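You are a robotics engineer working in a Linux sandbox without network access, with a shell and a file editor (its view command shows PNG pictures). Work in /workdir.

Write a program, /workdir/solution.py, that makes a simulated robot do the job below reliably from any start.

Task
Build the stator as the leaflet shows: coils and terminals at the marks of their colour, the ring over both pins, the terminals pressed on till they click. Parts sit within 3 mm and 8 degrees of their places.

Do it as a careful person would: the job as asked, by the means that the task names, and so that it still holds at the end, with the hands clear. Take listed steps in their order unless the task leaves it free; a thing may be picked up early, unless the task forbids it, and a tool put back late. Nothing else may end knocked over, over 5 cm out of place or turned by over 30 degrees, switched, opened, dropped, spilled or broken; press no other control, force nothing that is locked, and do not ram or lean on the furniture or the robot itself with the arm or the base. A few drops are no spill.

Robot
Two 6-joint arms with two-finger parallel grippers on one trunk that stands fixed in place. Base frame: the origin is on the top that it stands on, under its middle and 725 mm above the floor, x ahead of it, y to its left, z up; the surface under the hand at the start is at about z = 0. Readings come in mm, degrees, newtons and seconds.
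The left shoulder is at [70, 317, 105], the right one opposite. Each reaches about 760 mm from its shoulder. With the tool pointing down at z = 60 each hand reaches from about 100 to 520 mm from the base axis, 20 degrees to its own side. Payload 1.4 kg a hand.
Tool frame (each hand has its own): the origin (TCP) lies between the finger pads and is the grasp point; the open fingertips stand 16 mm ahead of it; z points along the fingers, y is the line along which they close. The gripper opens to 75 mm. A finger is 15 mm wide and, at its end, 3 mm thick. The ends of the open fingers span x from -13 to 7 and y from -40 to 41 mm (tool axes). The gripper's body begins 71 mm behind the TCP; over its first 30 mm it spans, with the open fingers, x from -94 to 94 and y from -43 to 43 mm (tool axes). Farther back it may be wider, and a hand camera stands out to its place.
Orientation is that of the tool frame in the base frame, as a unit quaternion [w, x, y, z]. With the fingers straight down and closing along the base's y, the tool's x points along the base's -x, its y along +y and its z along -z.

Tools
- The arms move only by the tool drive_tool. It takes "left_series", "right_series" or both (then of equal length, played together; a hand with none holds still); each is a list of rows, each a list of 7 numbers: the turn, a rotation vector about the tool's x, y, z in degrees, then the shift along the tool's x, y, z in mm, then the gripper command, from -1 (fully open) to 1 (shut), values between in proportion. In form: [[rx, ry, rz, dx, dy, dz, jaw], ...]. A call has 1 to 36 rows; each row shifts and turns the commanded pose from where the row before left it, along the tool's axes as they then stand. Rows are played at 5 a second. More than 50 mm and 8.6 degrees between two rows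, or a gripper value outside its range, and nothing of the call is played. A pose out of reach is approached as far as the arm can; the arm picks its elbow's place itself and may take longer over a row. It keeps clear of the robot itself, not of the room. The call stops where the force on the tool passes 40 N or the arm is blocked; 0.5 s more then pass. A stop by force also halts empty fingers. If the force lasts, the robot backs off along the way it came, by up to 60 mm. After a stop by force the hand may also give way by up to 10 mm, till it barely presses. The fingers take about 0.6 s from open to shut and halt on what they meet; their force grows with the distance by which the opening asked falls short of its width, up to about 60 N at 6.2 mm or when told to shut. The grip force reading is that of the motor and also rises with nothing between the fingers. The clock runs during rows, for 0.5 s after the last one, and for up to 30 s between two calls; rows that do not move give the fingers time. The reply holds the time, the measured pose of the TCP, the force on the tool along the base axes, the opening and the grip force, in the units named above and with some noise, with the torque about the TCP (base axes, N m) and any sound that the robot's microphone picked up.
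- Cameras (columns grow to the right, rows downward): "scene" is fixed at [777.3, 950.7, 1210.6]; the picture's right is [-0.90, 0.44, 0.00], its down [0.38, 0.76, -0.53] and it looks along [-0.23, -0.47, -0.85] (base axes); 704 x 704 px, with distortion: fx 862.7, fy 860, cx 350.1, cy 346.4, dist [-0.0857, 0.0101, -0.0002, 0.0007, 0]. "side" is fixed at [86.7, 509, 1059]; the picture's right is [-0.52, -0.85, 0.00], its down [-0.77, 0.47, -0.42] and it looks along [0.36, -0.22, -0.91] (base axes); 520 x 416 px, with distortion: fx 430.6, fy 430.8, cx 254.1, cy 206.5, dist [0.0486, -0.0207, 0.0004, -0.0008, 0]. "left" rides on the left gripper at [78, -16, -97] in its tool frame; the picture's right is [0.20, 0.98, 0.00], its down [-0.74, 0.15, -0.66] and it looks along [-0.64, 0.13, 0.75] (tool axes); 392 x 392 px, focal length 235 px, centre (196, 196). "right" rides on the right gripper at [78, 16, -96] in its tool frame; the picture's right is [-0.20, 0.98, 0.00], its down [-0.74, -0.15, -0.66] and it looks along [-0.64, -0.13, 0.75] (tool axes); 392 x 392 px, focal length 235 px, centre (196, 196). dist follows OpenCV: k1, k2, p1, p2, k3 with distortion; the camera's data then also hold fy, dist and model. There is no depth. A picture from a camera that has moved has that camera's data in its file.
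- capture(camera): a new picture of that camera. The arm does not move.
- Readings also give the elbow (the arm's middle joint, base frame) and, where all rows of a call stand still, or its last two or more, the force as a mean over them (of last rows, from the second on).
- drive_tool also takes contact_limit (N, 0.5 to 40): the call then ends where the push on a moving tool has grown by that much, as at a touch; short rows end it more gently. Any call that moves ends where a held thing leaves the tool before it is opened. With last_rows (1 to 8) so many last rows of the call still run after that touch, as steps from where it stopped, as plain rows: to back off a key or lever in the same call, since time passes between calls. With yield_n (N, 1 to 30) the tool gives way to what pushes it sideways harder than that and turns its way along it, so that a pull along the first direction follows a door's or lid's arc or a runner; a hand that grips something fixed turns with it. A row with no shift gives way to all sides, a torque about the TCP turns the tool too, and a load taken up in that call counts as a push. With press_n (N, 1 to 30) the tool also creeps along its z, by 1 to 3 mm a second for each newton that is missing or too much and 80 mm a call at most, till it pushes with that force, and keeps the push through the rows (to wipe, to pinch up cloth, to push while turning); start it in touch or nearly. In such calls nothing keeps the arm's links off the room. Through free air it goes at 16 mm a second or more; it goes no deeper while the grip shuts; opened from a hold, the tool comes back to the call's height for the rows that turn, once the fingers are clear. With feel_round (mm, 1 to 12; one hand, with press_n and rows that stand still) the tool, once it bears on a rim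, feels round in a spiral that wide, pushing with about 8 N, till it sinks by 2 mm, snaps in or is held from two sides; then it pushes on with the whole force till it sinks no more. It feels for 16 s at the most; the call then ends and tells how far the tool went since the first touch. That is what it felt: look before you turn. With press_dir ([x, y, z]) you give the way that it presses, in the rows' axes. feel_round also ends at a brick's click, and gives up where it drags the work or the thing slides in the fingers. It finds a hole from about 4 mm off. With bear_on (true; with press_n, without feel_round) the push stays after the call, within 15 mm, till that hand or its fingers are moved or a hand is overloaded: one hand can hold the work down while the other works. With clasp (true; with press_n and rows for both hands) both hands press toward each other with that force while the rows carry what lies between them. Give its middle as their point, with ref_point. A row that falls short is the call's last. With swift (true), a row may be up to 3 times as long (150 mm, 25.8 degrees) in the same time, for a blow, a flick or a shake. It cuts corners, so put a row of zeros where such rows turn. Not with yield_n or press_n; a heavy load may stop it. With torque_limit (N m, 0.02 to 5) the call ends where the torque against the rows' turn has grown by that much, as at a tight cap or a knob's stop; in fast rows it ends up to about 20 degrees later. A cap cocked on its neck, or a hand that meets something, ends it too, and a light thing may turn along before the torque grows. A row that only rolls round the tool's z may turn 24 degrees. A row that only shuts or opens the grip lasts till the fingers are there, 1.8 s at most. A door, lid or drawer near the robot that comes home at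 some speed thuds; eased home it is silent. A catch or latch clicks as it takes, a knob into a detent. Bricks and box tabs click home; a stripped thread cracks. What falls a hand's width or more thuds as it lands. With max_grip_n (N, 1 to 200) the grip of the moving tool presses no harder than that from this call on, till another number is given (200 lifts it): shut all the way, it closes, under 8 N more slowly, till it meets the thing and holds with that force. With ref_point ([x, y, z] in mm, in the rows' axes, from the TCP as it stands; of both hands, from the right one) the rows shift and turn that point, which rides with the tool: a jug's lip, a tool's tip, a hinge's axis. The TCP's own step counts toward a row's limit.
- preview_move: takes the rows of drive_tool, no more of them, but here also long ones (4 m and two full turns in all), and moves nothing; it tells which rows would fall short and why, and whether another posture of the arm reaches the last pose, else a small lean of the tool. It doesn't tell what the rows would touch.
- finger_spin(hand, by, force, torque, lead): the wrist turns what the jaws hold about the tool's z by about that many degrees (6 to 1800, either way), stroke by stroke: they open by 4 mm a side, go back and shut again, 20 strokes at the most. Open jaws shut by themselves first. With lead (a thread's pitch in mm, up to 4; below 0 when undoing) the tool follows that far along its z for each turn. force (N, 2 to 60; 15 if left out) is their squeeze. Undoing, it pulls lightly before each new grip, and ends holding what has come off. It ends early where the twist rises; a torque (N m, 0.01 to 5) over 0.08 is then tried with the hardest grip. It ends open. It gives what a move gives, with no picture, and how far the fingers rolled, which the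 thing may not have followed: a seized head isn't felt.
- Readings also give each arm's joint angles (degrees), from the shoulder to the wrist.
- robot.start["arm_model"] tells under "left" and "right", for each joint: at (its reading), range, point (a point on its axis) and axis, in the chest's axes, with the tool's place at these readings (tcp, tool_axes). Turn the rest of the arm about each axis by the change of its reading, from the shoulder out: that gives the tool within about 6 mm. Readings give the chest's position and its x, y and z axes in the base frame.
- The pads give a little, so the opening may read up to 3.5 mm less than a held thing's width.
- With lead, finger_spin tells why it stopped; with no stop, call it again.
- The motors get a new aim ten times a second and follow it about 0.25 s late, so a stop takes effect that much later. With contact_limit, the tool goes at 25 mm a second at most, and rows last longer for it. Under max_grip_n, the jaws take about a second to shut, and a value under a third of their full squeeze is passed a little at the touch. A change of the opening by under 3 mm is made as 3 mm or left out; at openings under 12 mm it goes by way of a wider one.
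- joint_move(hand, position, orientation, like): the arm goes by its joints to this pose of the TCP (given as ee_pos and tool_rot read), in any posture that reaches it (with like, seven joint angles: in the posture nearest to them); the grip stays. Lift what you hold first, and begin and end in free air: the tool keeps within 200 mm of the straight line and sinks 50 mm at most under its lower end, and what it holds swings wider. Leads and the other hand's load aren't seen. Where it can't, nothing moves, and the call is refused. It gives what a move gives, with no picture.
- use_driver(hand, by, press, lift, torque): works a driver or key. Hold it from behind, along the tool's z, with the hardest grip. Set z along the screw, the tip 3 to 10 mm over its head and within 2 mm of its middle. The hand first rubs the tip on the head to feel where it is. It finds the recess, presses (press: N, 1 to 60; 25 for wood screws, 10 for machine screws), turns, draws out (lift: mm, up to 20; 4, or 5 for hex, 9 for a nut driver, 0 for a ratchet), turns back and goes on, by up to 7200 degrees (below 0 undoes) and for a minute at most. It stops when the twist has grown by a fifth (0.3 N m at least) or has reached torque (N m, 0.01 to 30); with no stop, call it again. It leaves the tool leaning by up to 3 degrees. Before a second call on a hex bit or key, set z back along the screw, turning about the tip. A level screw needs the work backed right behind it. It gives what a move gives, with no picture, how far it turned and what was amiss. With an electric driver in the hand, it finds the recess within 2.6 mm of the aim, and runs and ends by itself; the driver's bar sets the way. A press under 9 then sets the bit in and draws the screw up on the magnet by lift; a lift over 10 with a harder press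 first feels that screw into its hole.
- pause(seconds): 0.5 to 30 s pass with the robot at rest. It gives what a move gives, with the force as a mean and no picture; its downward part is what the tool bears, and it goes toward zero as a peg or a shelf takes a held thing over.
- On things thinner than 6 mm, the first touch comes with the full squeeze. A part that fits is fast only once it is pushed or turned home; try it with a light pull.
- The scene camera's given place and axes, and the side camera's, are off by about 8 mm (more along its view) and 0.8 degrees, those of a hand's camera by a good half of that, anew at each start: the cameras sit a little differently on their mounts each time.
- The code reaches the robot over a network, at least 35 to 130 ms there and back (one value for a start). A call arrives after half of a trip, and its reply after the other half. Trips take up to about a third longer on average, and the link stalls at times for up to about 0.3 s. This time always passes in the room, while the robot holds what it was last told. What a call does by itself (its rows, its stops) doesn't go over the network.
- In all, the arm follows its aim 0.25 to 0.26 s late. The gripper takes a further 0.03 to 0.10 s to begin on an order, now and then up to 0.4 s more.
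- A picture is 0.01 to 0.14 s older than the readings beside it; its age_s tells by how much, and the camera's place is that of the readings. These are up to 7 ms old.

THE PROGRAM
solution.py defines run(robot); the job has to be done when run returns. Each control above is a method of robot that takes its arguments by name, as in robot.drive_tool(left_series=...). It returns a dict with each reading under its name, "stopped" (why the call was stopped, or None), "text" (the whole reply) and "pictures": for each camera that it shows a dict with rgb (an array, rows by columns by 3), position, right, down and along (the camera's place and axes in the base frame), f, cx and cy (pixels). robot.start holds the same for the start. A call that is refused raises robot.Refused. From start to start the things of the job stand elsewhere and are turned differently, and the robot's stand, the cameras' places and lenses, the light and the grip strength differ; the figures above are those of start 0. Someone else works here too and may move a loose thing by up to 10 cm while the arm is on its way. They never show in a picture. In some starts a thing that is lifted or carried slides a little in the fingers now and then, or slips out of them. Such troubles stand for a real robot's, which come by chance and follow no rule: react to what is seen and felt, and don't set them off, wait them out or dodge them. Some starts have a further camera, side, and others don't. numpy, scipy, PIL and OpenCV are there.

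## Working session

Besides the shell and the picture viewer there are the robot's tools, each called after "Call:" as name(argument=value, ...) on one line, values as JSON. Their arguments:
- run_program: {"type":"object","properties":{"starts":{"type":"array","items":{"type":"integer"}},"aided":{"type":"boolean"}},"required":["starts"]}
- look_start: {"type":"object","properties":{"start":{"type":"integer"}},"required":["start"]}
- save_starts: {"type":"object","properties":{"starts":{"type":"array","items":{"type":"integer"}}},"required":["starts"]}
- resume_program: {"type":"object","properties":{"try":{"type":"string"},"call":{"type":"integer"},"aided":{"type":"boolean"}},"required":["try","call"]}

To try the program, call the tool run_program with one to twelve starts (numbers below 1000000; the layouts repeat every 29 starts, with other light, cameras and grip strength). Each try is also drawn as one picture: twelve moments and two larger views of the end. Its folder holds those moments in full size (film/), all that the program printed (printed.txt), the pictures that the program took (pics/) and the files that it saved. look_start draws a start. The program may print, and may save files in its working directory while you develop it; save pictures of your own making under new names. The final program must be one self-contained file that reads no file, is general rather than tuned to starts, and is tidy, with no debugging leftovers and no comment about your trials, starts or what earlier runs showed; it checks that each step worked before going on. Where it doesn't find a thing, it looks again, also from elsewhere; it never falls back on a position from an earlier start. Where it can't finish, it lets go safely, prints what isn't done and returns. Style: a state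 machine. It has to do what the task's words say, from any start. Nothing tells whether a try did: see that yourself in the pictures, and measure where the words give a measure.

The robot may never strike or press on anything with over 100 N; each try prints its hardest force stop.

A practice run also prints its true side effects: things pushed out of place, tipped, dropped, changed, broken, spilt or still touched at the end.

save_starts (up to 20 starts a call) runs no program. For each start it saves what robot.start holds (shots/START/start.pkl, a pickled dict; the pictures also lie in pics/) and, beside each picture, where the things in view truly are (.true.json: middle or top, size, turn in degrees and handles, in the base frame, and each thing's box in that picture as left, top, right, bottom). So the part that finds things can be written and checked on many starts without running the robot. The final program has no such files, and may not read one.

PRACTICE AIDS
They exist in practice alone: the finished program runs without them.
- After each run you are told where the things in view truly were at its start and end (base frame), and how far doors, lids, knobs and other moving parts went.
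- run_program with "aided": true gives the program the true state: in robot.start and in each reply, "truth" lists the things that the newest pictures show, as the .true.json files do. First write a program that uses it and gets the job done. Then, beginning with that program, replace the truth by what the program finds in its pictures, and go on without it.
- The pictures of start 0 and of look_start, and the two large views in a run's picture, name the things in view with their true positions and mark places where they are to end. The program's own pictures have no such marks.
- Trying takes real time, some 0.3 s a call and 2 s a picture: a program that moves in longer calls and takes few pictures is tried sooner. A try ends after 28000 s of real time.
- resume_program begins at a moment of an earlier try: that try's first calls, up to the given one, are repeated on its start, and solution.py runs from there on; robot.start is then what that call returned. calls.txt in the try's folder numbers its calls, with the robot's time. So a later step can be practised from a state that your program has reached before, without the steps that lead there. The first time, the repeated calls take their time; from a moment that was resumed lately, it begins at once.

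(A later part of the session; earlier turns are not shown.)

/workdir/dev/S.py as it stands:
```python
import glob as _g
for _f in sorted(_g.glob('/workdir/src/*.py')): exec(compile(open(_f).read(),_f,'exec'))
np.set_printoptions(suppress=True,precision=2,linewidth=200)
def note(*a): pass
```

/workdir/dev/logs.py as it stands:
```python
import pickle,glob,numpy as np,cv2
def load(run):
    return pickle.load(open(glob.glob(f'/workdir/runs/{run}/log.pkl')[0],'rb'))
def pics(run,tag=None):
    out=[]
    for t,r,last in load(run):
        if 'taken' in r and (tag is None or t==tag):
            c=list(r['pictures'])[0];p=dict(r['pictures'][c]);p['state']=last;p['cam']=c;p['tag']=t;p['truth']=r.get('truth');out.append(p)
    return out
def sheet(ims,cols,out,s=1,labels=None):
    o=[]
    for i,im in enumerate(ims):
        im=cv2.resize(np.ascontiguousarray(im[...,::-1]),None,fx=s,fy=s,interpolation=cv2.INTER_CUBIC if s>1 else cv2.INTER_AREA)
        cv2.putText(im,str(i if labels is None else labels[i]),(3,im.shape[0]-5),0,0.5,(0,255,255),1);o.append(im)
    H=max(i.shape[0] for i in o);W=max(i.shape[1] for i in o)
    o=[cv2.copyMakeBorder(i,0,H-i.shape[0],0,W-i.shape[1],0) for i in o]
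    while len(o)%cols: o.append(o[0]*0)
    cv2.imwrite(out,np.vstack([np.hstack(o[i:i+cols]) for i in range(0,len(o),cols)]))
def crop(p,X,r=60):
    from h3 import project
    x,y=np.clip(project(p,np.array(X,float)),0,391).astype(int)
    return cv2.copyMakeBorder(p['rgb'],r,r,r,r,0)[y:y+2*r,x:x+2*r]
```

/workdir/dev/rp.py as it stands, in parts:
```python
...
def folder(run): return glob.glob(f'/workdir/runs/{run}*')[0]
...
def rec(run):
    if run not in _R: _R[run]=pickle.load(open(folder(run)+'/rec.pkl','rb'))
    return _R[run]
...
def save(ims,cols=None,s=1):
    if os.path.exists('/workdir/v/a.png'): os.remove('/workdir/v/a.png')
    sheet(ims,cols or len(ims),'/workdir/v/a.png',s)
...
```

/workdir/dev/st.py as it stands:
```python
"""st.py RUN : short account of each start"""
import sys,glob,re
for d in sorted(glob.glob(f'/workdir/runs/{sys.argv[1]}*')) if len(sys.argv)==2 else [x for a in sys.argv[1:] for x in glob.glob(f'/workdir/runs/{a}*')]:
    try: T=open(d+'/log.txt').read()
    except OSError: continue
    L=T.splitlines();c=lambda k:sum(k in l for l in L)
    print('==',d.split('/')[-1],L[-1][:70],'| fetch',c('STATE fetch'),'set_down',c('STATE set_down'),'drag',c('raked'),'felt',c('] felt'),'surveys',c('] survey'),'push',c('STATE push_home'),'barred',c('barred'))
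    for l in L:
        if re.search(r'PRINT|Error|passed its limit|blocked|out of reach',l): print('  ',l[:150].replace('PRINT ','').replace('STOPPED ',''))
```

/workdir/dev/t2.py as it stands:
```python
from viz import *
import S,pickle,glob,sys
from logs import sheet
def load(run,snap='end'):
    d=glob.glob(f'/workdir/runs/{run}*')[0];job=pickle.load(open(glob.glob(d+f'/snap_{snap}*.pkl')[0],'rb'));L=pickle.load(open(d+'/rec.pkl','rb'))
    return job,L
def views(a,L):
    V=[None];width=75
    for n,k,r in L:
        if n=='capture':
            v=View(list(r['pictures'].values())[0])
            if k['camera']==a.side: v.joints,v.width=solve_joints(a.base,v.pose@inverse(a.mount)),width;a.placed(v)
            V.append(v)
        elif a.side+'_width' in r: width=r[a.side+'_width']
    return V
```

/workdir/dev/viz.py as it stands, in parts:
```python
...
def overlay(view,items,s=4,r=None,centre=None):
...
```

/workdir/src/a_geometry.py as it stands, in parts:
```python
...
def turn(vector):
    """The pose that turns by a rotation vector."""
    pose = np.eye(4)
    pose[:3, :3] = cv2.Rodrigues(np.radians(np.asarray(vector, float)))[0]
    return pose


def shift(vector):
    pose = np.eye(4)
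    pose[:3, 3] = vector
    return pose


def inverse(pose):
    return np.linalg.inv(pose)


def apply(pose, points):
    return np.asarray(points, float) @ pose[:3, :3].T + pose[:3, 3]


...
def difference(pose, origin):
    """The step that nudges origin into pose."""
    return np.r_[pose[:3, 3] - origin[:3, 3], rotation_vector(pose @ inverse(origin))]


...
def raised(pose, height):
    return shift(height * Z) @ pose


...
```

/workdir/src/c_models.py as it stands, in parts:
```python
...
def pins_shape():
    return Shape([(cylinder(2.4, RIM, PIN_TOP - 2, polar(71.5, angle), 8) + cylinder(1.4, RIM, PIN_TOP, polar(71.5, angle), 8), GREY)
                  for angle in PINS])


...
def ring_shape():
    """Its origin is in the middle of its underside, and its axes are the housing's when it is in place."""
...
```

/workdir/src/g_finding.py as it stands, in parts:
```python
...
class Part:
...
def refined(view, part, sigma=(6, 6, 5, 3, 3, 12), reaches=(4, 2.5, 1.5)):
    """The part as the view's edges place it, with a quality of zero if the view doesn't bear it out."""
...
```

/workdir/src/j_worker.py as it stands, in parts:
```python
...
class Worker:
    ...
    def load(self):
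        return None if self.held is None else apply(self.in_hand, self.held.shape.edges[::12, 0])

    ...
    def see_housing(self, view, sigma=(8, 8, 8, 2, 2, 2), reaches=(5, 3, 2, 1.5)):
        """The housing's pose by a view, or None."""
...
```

Call:
run_program(starts=[0,3,1,7])

```text
start 0: the program ran to its end; ended at 1324 s after 885 calls; force stops 0; side effects: none; picture: runs/021_start0/film.png
truly, at the start (base frame, mm): red coil middle [561.0, 357.0, 31.0], turned -138.0 degrees; red coil middle [329.0, 60.0, 26.0], turned 68.0 degrees; yellow coil middle [508.0, 310.0, 31.0], turned -138.0 degrees; yellow coil middle [236.0, 152.0, 26.0], turned -135.0 degrees; blue coil middle [527.0, 394.0, 31.0], turned -138.0 degrees; blue coil middle [235.0, -16.0, 26.0], turned -165.0 degrees; red coil middle [103.0, 109.0, 31.0], turned -136.0 degrees; red coil middle [356.0, 447.0, 26.0], turned 112.0 degrees; yellow coil middle [137.0, 73.0, 31.0], turned -136.0 degrees; yellow coil middle [594.0, 319.0, 31.0], turned -138.0 degrees; blue coil middle [188.0, 121.0, 31.0], turned -136.0 degrees; blue coil middle [542.0, 273.0, 31.0], turned -138.0 degrees; connection ring middle [679.0, 470.0, 13.0], turned -90.0 degrees; red terminal middle [186.0, -57.0, 8.0], turned -178.0 degrees; yellow terminal middle [108.0, -88.0, 8.0], turned -98.0 degrees; blue terminal middle [341.0, -110.0, 8.0], turned -56.0 degrees
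truly, at the end (base frame, mm): red coil middle [354.0, 147.0, 46.0], turned -105.0 degrees; red coil middle [405.0, 235.0, 46.0], turned 45.0 degrees; yellow coil middle [382.0, 147.0, 46.0], turned -75.0 degrees; yellow coil middle [331.0, 236.0, 46.0], turned 136.0 degrees; blue coil middle [418.0, 184.0, 46.0], turned -14.0 degrees; blue coil middle [317.0, 185.0, 46.0], turned -164.0 degrees; red coil middle [330.0, 161.0, 46.0], turned -134.0 degrees; red coil middle [381.0, 249.0, 46.0], turned 75.0 degrees; yellow coil middle [404.0, 161.0, 46.0], turned -45.0 degrees; yellow coil middle [355.0, 249.0, 46.0], turned 106.0 degrees; blue coil middle [317.0, 211.0, 46.0], turned 165.0 degrees; blue coil middle [419.0, 211.0, 46.0], turned 15.0 degrees; connection ring middle [367.0, 203.0, 84.0], turned -131.0 degrees; red terminal middle [186.0, -57.0, 8.0], turned -178.0 degrees; yellow terminal middle [108.0, -88.0, 8.0], turned -98.0 degrees; blue terminal middle [341.0, -110.0, 8.0], turned -56.0 degrees

start 3: the program ran to its end; ended at 2305 s after 1462 calls; force stops 1, the hardest at 40 N; side effects: none; picture: runs/021_start3/film.png
truly, at the start (base frame, mm): red coil middle [281.0, -66.0, 31.0], turned -88.0 degrees; red coil middle [386.0, -473.0, 31.0], turned -76.0 degrees; yellow coil middle [283.0, -136.0, 31.0], turned -88.0 degrees; yellow coil middle [290.0, -498.0, 31.0], turned -76.0 degrees; blue coil middle [231.0, -67.0, 31.0], turned -88.0 degrees; blue coil middle [404.0, -541.0, 31.0], turned -76.0 degrees; red coil middle [151.0, -456.0, 26.0], turned -168.0 degrees; red coil middle [233.0, -137.0, 31.0], turned -88.0 degrees; yellow coil middle [355.0, -554.0, 31.0], turned -76.0 degrees; yellow coil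 middle [427.0, -44.0, 26.0], turned 89.0 degrees; blue coil middle [338.0, -486.0, 31.0], turned -76.0 degrees; blue coil middle [426.0, -151.0, 26.0], turned 1.0 degrees; connection ring middle [363.0, 209.0, 13.0], turned -81.0 degrees; red terminal middle [63.0, -544.0, 8.0], turned -1.0 degrees; yellow terminal middle [339.0, -717.0, 8.0], turned 30.0 degrees; blue terminal middle [403.0, -659.0, 8.0], turned 11.0 degrees
truly, at the end (base frame, mm): red coil middle [294.0, -254.0, 46.0], turned 120.0 degrees; red coil middle [347.0, -345.0, 46.0], turned -60.0 degrees; yellow coil middle [268.0, -299.0, 46.0], turned -178.0 degrees; yellow coil middle [373.0, -300.0, 46.0], turned 0.0 degrees; blue coil middle [294.0, -346.0, 46.0], turned -120.0 degrees; blue coil middle [346.0, -255.0, 46.0], turned 59.0 degrees; red coil middle [320.0, -352.0, 46.0], turned -91.0 degrees; red coil middle [320.0, -247.0, 46.0], turned 89.0 degrees; yellow coil middle [366.0, -327.0, 46.0], turned -30.0 degrees; yellow coil middle [275.0, -273.0, 46.0], turned 152.0 degrees; blue coil middle [275.0, -326.0, 46.0], turned -150.0 degrees; blue coil middle [366.0, -274.0, 46.0], turned 30.0 degrees; connection ring middle [320.0, -293.0, 84.0], turned -90.0 degrees; red terminal middle [281.0, -267.0, 99.0], turned 84.0 degrees; yellow terminal middle [269.0, -299.0, 99.0], turned 12.0 degrees; blue terminal middle [281.0, -332.0, 99.0], turned -47.0 degrees

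start 1: the program did not end by itself; ended at 436 s after 347 calls; force stops 0; side effects: none; picture: runs/021_start1/film.png
truly, at the start (base frame, mm): red coil middle [606.0, 327.0, 31.0], turned -143.0 degrees; red coil middle [326.0, 46.0, 26.0], turned 81.0 degrees; yellow coil middle [425.0, 374.0, 18.0], turned -101.0 degrees; yellow coil middle [162.0, 134.0, 31.0], turned -137.0 degrees; blue coil middle [576.0, 366.0, 31.0], turned -143.0 degrees; blue coil middle [305.0, -61.0, 26.0], turned 76.0 degrees; red coil middle [111.0, 86.0, 31.0], turned -137.0 degrees; red coil middle [280.0, 380.0, 26.0], turned -35.0 degrees; yellow coil middle [146.0, 50.0, 31.0], turned -137.0 degrees; yellow coil middle [636.0, 287.0, 31.0], turned -143.0 degrees; blue coil middle [197.0, 98.0, 31.0], turned -137.0 degrees; blue coil middle [581.0, 244.0, 31.0], turned -143.0 degrees; connection ring middle [725.0, 479.0, 13.0], turned 76.0 degrees; red terminal middle [27.0, 127.0, 8.0], turned 119.0 degrees; yellow terminal middle [147.0, -48.0, 8.0], turned 169.0 degrees; blue terminal middle [283.0, -161.0, 8.0], turned 118.0 degrees
truly, at the end (base frame, mm): red coil middle [404.0, 235.0, 46.0], turned 43.0 degrees; red coil middle [381.0, 249.0, 46.0], turned 74.0 degrees; yellow coil middle [381.0, 147.0, 46.0], turned -75.0 degrees; yellow coil middle [404.0, 161.0, 46.0], turned -45.0 degrees; blue coil middle [576.0, 366.0, 31.0], turned -143.0 degrees; blue coil middle [305.0, -61.0, 26.0], turned 76.0 degrees; red coil middle [330.0, 162.0, 46.0], turned -132.0 degrees; red coil middle [353.0, 147.0, 46.0], turned -103.0 degrees; yellow coil middle [331.0, 235.0, 46.0], turned 135.0 degrees; yellow coil middle [636.0, 287.0,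 31.0], turned -143.0 degrees; blue coil middle [197.0, 98.0, 31.0], turned -137.0 degrees; blue coil middle [581.0, 244.0, 31.0], turned -143.0 degrees; connection ring middle [725.0, 479.0, 13.0], turned 76.0 degrees; red terminal middle [27.0, 127.0, 8.0], turned 119.0 degrees; yellow terminal middle [147.0, -48.0, 8.0], turned 169.0 degrees; blue terminal middle [283.0, -161.0, 8.0], turned 118.0 degrees

start 7: the program ran to its end; ended at 692 s after 658 calls; force stops 0; side effects: none; picture: runs/021_start7/film.png
truly, at the start (base frame, mm): red coil middle [185.0, -57.0, 31.0], turned -90.0 degrees; red coil middle [345.0, -362.0, 26.0], turned 128.0 degrees; yellow coil middle [174.0, -177.0, 27.0], turned 173.0 degrees; yellow coil middle [52.0, -509.0, 18.0], turned 155.0 degrees; blue coil middle [87.0, 9.0, 26.0], turned 156.0 degrees; blue coil middle [398.0, -525.0, 26.0], turned -21.0 degrees; red coil middle [48.0, -466.0, 26.0], turned 106.0 degrees; red coil middle [93.0, -147.0, 27.0], turned 38.0 degrees; yellow coil middle [185.0, -548.0, 31.0], turned -90.0 degrees; yellow coil middle [346.0, -39.0, 26.0], turned 85.0 degrees; blue coil middle [185.0, -478.0, 31.0], turned -90.0 degrees; blue coil middle [306.0, -154.0, 26.0], turned -178.0 degrees; connection ring middle [197.0, 166.0, 13.0], turned -56.0 degrees; red terminal middle [11.0, -530.0, 8.0], turned -8.0 degrees; yellow terminal middle [151.0, -728.0, 8.0], turned -74.0 degrees; blue terminal middle [342.0, -672.0, 8.0], turned 44.0 degrees
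truly, at the end (base frame, mm): red coil middle [220.0, -352.0, 46.0], turned -90.0 degrees; red coil middle [220.0, -247.0, 46.0], turned 90.0 degrees; yellow coil middle [174.0, -274.0, 46.0], turned 150.0 degrees; yellow coil middle [337.0, -463.0, 26.0], turned 121.0 degrees; blue coil middle [87.0, 9.0, 26.0], turned 156.0 degrees; blue coil middle [398.0, -525.0, 26.0], turned -21.0 degrees; red coil middle [194.0, -254.0, 46.0], turned 121.0 degrees; red coil middle [246.0, -346.0, 46.0], turned -59.0 degrees; yellow coil middle [273.0, -300.0, 46.0], turned 0.0 degrees; yellow coil middle [39.0, -634.0, 26.0], turned 1.0 degrees; blue coil middle [185.0, -478.0, 31.0], turned -90.0 degrees; blue coil middle [306.0, -154.0, 26.0], turned -178.0 degrees; connection ring middle [197.0, 166.0, 13.0], turned -56.0 degrees; red terminal middle [12.0, -527.0, 8.0], turned 81.0 degrees; yellow terminal middle [151.0, -728.0, 8.0], turned -74.0 degrees; blue terminal middle [342.0, -672.0, 8.0], turned 44.0 degrees
```

```bash
cd /workdir/dev; python3 st.py 021; sed -n '31,34p' /tmp/mem.txt
```

```text
== 021_start0 [885 1324s p187] end real 1034 cpu 226 | fetch 19 set_down 6 drag 0 felt 9 surveys 76 push 0 barred 0
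   [586 780s p107] Trouble: the ring doesn't go in.
   [592 786s p108] Trouble: the ring has slipped out.
   [652 905s p118] Trouble: the ring doesn't go in.
   [883 1320s p187] Not done: 1 x ring not in place.
   [883 1320s p187] Not done: 1 x yellow terminal not in place.
   [883 1320s p187] Not done: 1 x red terminal not in place.
   [883 1320s p187] Not done: 1 x blue terminal not in place.
== 021_start1 [343 432s p69] take yellow coil [628.4 284.6  25.6] [-0. -0.  1.] -143 | fetch 11 set_down 3 drag 0 felt 1 surveys 4 push 0 barred 0
== 021_start3 [1462 2305s p251] end real 2087 cpu 212 | fetch 36 set_down 20 drag 0 felt 36 surveys 15 push 2 barred 0
   [642 837s p119] Trouble: the yellow terminal has slipped out.
   [749 946s p138] stopped in row 2 (right hand): the force on the tool passed its limit at 40 N (the readings are from after the [ 0.2 -0.5 -0.2
   [875 1174s p158] Trouble: the blue terminal doesn't go in.
   [931 1287s p167] Trouble: the blue terminal doesn't go in.
   [988 1405s p176] Trouble: the blue terminal doesn't go in.
   [1047 1516s p185] Trouble: the blue terminal doesn't go in.
   [1106 1631s p194] Trouble: the blue terminal doesn't go in.
   [1162 1741s p203] Trouble: the blue terminal doesn't go in.
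   [1220 1850s p212] Trouble: the blue terminal doesn't go in.
   [1278 1963s p221] Trouble: the blue terminal doesn't go in.
   [1334 2072s p230] Trouble: the blue terminal doesn't go in.
   [1391 2181s p239] Trouble: the blue terminal doesn't go in.
== 021_start7 [658 692s p125] end real 506 cpu 127 | fetch 20 set_down 13 drag 0 felt 0 surveys 17 push 0 barred 27
   [275 352s p60] Trouble: the yellow coil has slipped out.
   [303 383s p67] Trouble: there is no clear way.
   [330 414s p72] Trouble: a pose is out of reach.
   [364 443s p77] Trouble: there is no clear way.
   [396 470s p82] Trouble: there is no clear way.
   [422 495s p87] Trouble: a pose is out of reach.
   [450 520s p92] Trouble: a pose is out of reach.
   [483 545s p97] Trouble: there is no clear way.
   [516 572s p102] Trouble: there is no clear way.
   [542 597s p107] Trouble: a pose is out of reach.
   [575 624s p112] Trouble: there is no clear way.
   [607 648s p117] Trouble: there is no clear way.
   [641 677s p122] Trouble: there is no clear way.
   [655 688s p125] Not done: 2 x yellow coil not in place.
   [655 688s p125] Not done: 4 x blue coil not in place.
   [655 688s p125] Not done: 1 x ring not in place.
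   [655 688s p125] Not done: 1 x yellow terminal not in place.
   [655 688s p125] Not done: 1 x red terminal not in place.
   [655 688s p125] Not done: 1 x blue terminal not in place.
Mem:            3984         799        2947          13         461        3185
17
Mem:            3984         814        2931          13         462        3170
17
```

```bash
cd /workdir; cat > dev/lg <<'E'
#!/bin/bash
# lg RUN from to [exclude]
awk -F'[][ ]' -v a=$2 -v b=$3 '$2>=a && $2<=b' /workdir/runs/$1*/log.txt | grep -v -E "${4:-settle|lower|STATE fetch|] housing}" | sed 's/stopped in row/row/; s/: the force on the tool changed by as much as was asked; the commanded pose now l[ie]*//' | cut -c1-170
E
chmod +x dev/lg; dev/lg 021_start0 535 740 | grep -v survey; tail -5 runs/021_start1/printed.txt; tail -3 runs/021_start1/log.txt; dmesg 2>/dev/null | tail -3
```

```text
[537 674s p101] take ring [341.8 485.7   0.1] [ 0. -0.  1.] 79.85 229.55 grasp 126 0 0.08 [ 54.6  56.7  -0.5  30.5  35.4 -85.1]
[541 679s p102] take ring [339.9 484.9   0.1] [0. 0. 1.] 80.27 479.20 grasp 126 0 -1.50 [-1.7 -0.2 -0.4 -0.3  0.4  0.4]
[547 686s p102] shut 21.60 60.5 [-0.1  0.1  1.7]
[550 688s p103] hold 202.62 [-2.9  0.1 -1.2  0.2  0.2 -0.2] 21.60
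[550 688s p103] in hand [-3.6  0.1 -2.1  0.2  0.2 -0.2]
[550 688s p103] STATE lay_ring
[554 693s p104] hold 212.15 [-0.1  0.1  0.1  0.3  0.1  0.2] 21.60
[557 696s p105] hold 202.84 [-0.1 -0.1  0.1 -0.1 -0.1  0.1] 21.20
[558 699s p105] lined up [ 0.1 -0.3 17.1 -0.   0.1  0. ]
[560 701s p105] STOPPED row 5 (left hand) [ 1.7 -0.8  0.6]
[560 701s p105] in [ 0.4 -1.8 13.9 -0.9 -0.1  0. ]
[561 718s p105] felt [ 2.   0.5 10.8 -3.3 -0.4 -0.4]
[567 726s p106] hold 189.21 [-0.   0.1  0.2 -0.2  0.9 -0.5] 21.20
[570 734s p106] lined up [ 0.1 -0.7 17.5 -0.   0.   0.1]
[572 736s p106] STOPPED row 5 (left hand) [ 1.1 -1.5  1.9]
[572 736s p106] in [-0.3 -2.3 14.4 -0.3 -0.1 -0. ]
[573 753s p106] felt [-0.  -3.3  8.4 -4.   1.2 -1.1]
[579 761s p107] hold 209.19 [-0.  -0.1 -0.1 -0.  -0.7  0.1] 21.20
[582 769s p107] lined up [ 1.4  3.8 16.6  1.  -0.2  0.1]
[584 771s p107] STOPPED row 4 (left hand) [-0.7  0.3 -0.4]
[584 771s p107] in [ 0.2  3.7 16.1 -0.1 -0.3  0.1]
[585 779s p107] STOPPED row 2 (left hand): it sank and bears again, or is held from two sides; the commanded pose is now th [ 0.2 -0.3 -0.7]
[585 779s p107] felt [-0.   3.3  9.2 -2.1  4.5 -0.2]
[586 780s p107] PRINT Trouble: the ring doesn't go in.
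[586 780s p107] STATE recover
[589 781s p108] hold 217.51 [-0.   0.  -0.1 -0.1  0.  -0. ] 21.20
[589 781s p108] STATE set_down
[592 786s p108] STOPPED row 11 (left hand): the held thing left the tool; the commanded pose is now the measured one [-1.2  0.3  1.5]
[592 786s p108] PRINT Trouble: the ring has slipped out.
[592 786s p108] STATE recover
[594 787s p108] STATE search
[603 796s p112] take ring [341.1 486.2   0.1] [-0. -0.  1.] 82.28 496.30 grasp 126 0 0.04 [265.3 572.8 -56.1  -5.6 -19.9 -43.1]
[606 803s p113] take ring [341.6 486.4   0.1] [0. 0. 1.] 82.28 483.17 grasp 126 0 -1.50 [ 0.7  0.1 -0.4  0.3  0.4  0. ]
[612 809s p113] shut 21.20 59.8 [0.1 0.2 1.2]
[615 811s p114] hold 196.54 [-4.   0.2 -0.8 -0.1  0.4 -0. ] 21.20
[615 811s p114] in hand [-4.5  0.2 -1.6 -0.1  0.4 -0. ]
[615 811s p114] STATE lay_ring
[619 816s p115] hold 183.68 [ 0.1  0.   0.1  0.1 -0.1  0.1] 21.20
[622 819s p116] hold 207.40 [ 0.   0.   0.1  0.1 -0.1 -0.1] 21.20
[625 827s p116] lined up [ 1.2  0.1 18.5 -0.  -0.   0.2]
[627 829s p116] STOPPED row 6 (left hand) [ 1.3 -0.9  0.8]
[627 829s p116] in [ 0.9  0.6 13.6 -0.6 -0.1  0.2]
[628 845s p116] STOPPED row 2 (left hand): it sank and bears again, or is held from two sides; the commanded pose is now th [ 0.6 -1.1 -0.7]
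[628 845s p116] felt [-0.9 -4.   6.5 -3.   4.8 -0.4]
[633 851s p117] hold 211.85 [ 0.2 -0.1 -0.2  0.2 -0.9  0.5] 21.20
[636 859s p117] lined up [ 1.3  0.4 18.5  0.3  0.2  0.1]
[638 860s p117] STOPPED row 5 (left hand) [-3.   1.6 -1.8]
[638 860s p117] in [-0.2 -1.6 13.7 -0.5 -0.  -0.2]
[639 878s p117] felt [-0.1 -1.8  9.2 -4.8 -0.6  0.1]
[645 886s p118] hold 219.48 [ 0.  -0.   0.  -0.1 -0.  -0. ] 21.20
[648 893s p118] lined up [-1.2 -0.2 18.1  0.4  0.1 -0.2]
[650 895s p118] STOPPED row 5 (left hand) [-0.9  0.3 -1. ]
[650 895s p118] in [-0.1  0.  14.   0.  -0.1 -0.1]
[651 904s p118] felt [16.9  0.6 10.8 -0.4 -1.8  0. ]
[652 905s p118] PRINT Trouble: the ring doesn't go in.
[652 905s p118] STATE recover
[655 907s p119] hold 236.25 [ 0.1  0.   0.2 -0.2  1.   0.1] 21.20
[655 907s p119] STATE set_down
[659 911s p120] hold 195.29 [ 0.  -0.1 -0.  -0.3 -0.2 -0.1] 21.20
[662 914s p120] STOPPED row 5 (left hand) [-0.1  0.9 -0.6]
[662 914s p120] set down True [-0.4  0.4  1.1  0.4 -0.2  0.1] [-0.1  0.9 -0.6]
[667 919s p121] take ring [339.8 484.5   0.1] [-0.  0.  1.] 85.90 270.18 grasp 126 0 0.00 [-0.4  1.3  0.6  0.  -0.3  5.5]
[671 921s p122] take ring [339.7 483.9   0.1] [0. 0. 1.] 83.61 498.23 grasp 126 0 -1.50 [ 0.4 -2.6 -0.2  0.3  0.3 -2.3]
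[678 928s p122] shut 21.20 60.4 [-0.1 -1.2  0.3]
[681 930s p123] hold 205.67 [-2.9  0.1 -0.7 -0.2  0.1 -0.3] 21.20
[681 930s p123] in hand [-3.6  0.1 -1.6 -0.2  0.1 -0.3]
[681 930s p123] STATE lay_ring
[685 935s p124] hold 220.27 [-0.1  0.   0.1  0.2 -0.   0. ] 21.20
[689 941s p125] hold 185.80 [-0.  0.  0.  0.  0.  0.] 21.20
[689 941s p125] lined up [ 0.6 -0.3 18.1  0.2  0.4 -0. ]
[691 943s p125] STOPPED row 4 (left hand) [0.8 1.  0.2]
[691 943s p125] in [ 0.2 -0.7 14.2 -0.1  0.3 -0. ]
[692 960s p125] felt [ 4.8  2.2 11.3 -2.4 -0.2  0.4]
[698 968s p126] hold 198.68 [-0.1  0.   0.1  0.   0.3  0. ] 21.20
[699 972s p126] lined up [-0.5 -0.  18.5  0.   0.3  0.1]
[701 973s p126] STOPPED row 4 (left hand) [-1.3 -0.4 -1.4]
[701 973s p126] in [-0.9 -0.  13.6 -0.4 -0.  -0.1]
[702 990s p126] felt [ 2.2  0.2 11.2 -2.2 -0.4 -0.6]
[708 998s p127] hold 193.94 [ 0.1 -0.  -0.  -0.1  0.3  0.1] 21.20
[711 1006s p127] lined up [-3.9  3.4 13.1  0.8  1.2  0.2]
[713 1007s p127] in [-2.1  2.9  1.4  0.4  0.5  0.4]
[716 1011s p127] STATE check_seat
[717 1011s p128] MEASURE ring [-0.  -0.3  8.9 -1.2 -1.9  0. ] [0, 51, 60, 0]
[721 1014s p129] MEASURE ring [ 0.2 -0.2  0.  -0.5  1.8 -0.6] [0, 0, 0, 0]
[721 1014s p129] STATE search
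[343 432s p69] MEASURE yellow coil [-0.5 -0.   0.2  0.3  0.7  0.2] [99, 99, 28, 18, 19, 30]
[343 432s p69] STATE fetch
[343 432s p69] take yellow coil [628.4 284.6  25.6] [-0. -0.  1.] -143.53 200.99 grasp 87 None 10.02 [245.2 122.8 -44.5  19.9 -39.8  21.7]
```

```bash
cd /workdir/dev; cat > x.py <<'E'
from rp import *
run='021_start0';job=pickle.load(open(folder(run)+'/snap_550_lay_ring.pkl','rb'));V=views(job.arm,rec(run));w=job.world
ims=[]
for p in (105,128,129):
    v=V[p];h=job.worker.see_housing(v,(4,4,4,1,1,1));print(difference(h,w.housing))
    items=[(pins_shape(),h),(ring_shape(),v.hand@job.worker.in_hand if p==105 else raised(h,COIL_TOP))]
    ims.append(overlay(v,items,3,130,apply(h,80*Z)))
save(ims)
E
python3 x.py; grep -h calibrated ../runs/021*/log.txt ../runs/018*/log.txt| cut -c1-60
```

```text
[ 0.31  0.02 -0.39  0.16 -0.24 -0.04]
[ 0.21 -0.33 -0.21 -0.1  -0.05 -0.06]
[-1.05 -0.81  0.02 -0.01  0.26 -0.21]
[44 57s p14] calibrated 12 [5.2 0.9] 0.75 [ 0.   -0.53 -0.33
[41 62s p13] calibrated 10 [3.4 0.4] 0.71 [-0.   -0.76  0.16
[44 66s p14] calibrated 12 [5.2 0.8] 0.82 [-0.   -0.5  -0.64
[35 54s p11] calibrated 9 [4.1 0.6] 0.81 [-0.   -0.65 -0.24 
[29 56s p14] calibrated 12 [5.2 0.7] 0.76 [-0.   -0.5  -0.21
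[29 53s p14] calibrated 10 [4.1 0.6] 0.82 [-0.   -0.47 -0.72
```

View /workdir/v/a.png

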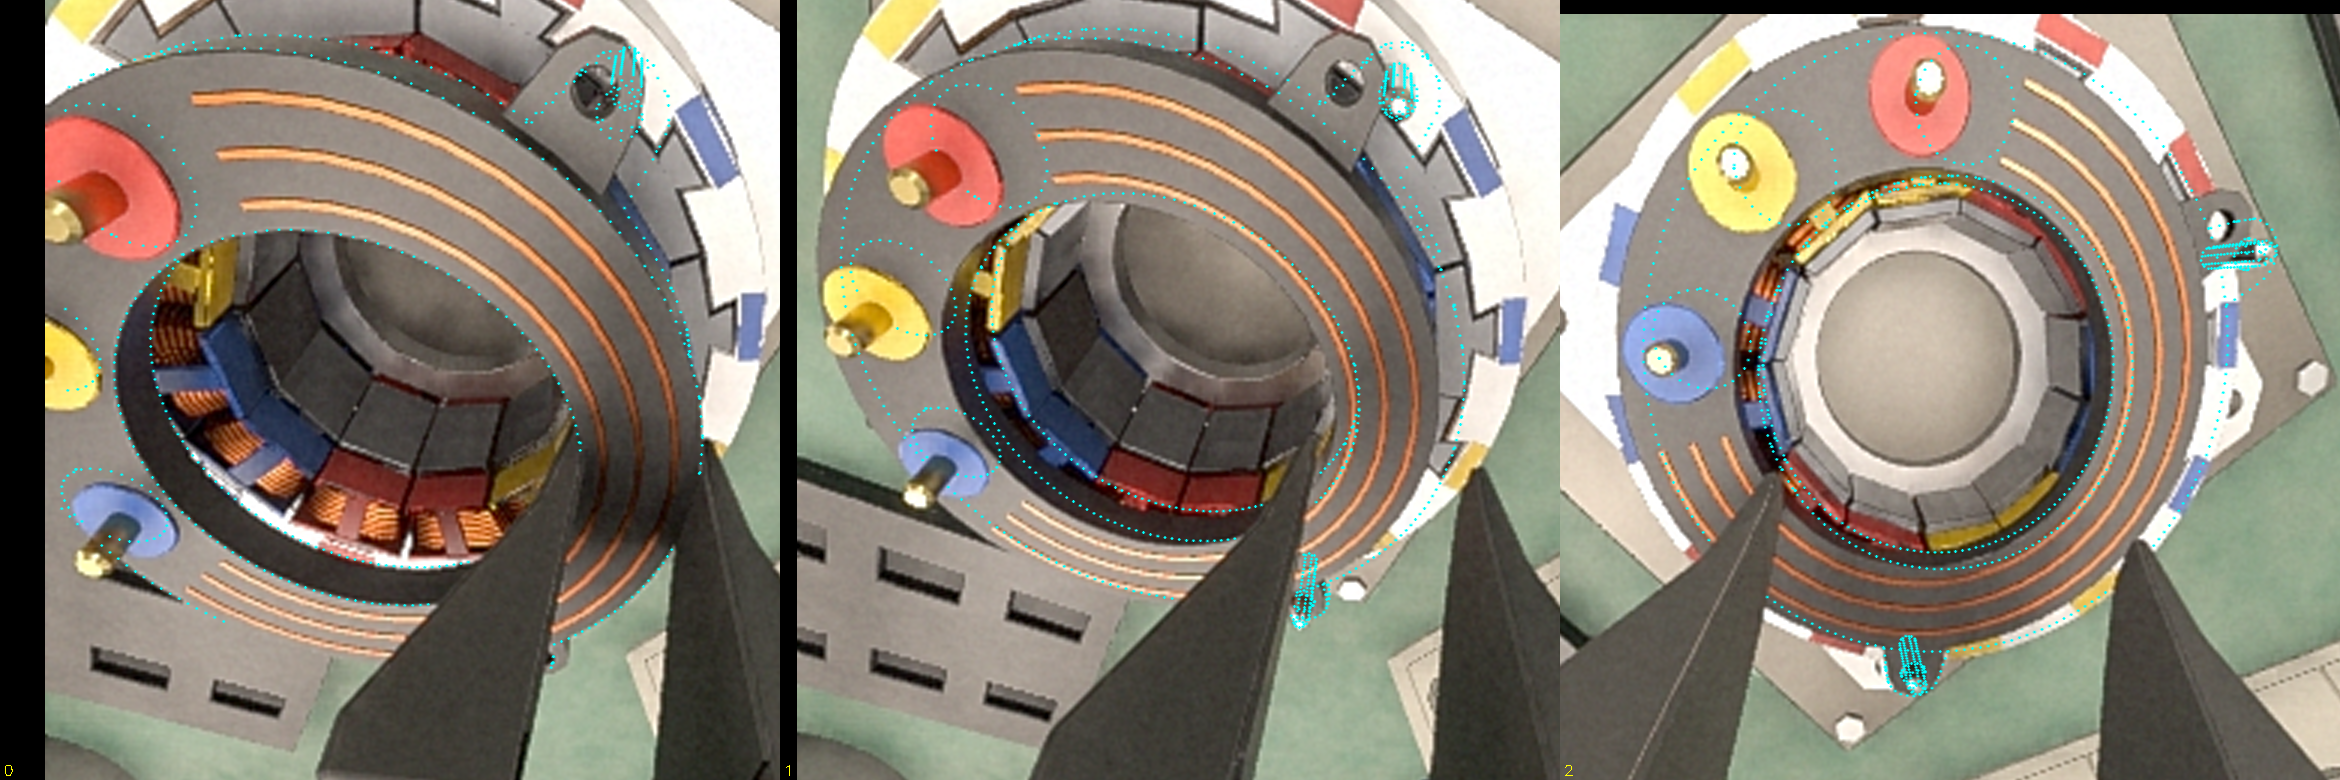

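```bash
cd /workdir/dev; cat > x.py <<'E'
from rp import *
run='021_start0';job=pickle.load(open(folder(run)+'/snap_550_lay_ring.pkl','rb'));V=views(job.arm,rec(run));w=job.world
ims=[]
for p,pose in ((101,shift([341.8,485.7,0])@turn(79.85*Z)),(102,shift([339.9,484.9,0])@turn(80.27*Z)),(103,None),(122,shift([339.7,483.9,0])@turn(83.6*Z))):
    v=V[p]
    if pose is None: pose=v.hand@inverse(job.move.grasp.pose)
    R=[refined(v,Part('ring',0,pose@turn(y*Z)),(4,4,4,3,3,6),(6,4,2.5,1.5)) for y in (-12,-8,-4,0,4,8,12)]
    print(p,[(round(r.quality),difference(r.pose,pose).round(1)[[0,1,2,5]].tolist()) for r in R])
    ims.append(overlay(v,[(ring_shape(),pose)],2))
save(ims,2)
E
python3 x.py
```

```text
101 [(117, [-1.5, -0.4, 1.0, -10.9]), (142, [-1.4, -0.4, 0.9, -7.9]), (337, [-1.4, -0.4, 0.9, 0.3]), (330, [-1.4, -0.4, 0.9, 0.4]), (331, [-1.4, -0.4, 0.9, 0.4]), (121, [-1.4, -0.4, 0.9, 6.5]), (0, [-1.4, -0.4, 0.9, 13.8])]
102 [(0, [0.2, 0.5, 1.0, -10.5]), (0, [0.1, 0.5, 1.1, -7.9]), (250, [0.1, 0.5, 1.0, -3.5]), (530, [0.2, 0.5, 1.1, -0.0]), (514, [0.2, 0.5, 1.1, 0.2]), (180, [0.2, 0.6, 1.1, 7.7]), (0, [0.2, 0.5, 1.1, 12.5])]
103 [(0, [-0.1, -0.9, 2.1, -10.4]), (0, [-0.1, -0.8, 2.2, -6.5]), (0, [-0.1, -1.1, 2.2, -2.2]), (0, [-0.2, -0.7, 2.3, 0.3]), (61, [-0.1, -1.2, 2.1, 4.0]), (84, [-0.1, -1.0, 2.3, 9.4]), (77, [-0.2, -0.9, 2.4, 9.9])]
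122 [(0, [0.1, 0.5, 1.0, -11.3]), (0, [0.1, 0.5, 1.1, -7.9]), (250, [0.1, 0.5, 1.0, -3.6]), (558, [0.1, 0.5, 1.0, 0.0]), (417, [0.0, 0.5, 1.0, 0.7]), (174, [0.1, 0.6, 1.1, 7.7]), (0, [0.1, 0.5, 1.1, 13.9])]
```

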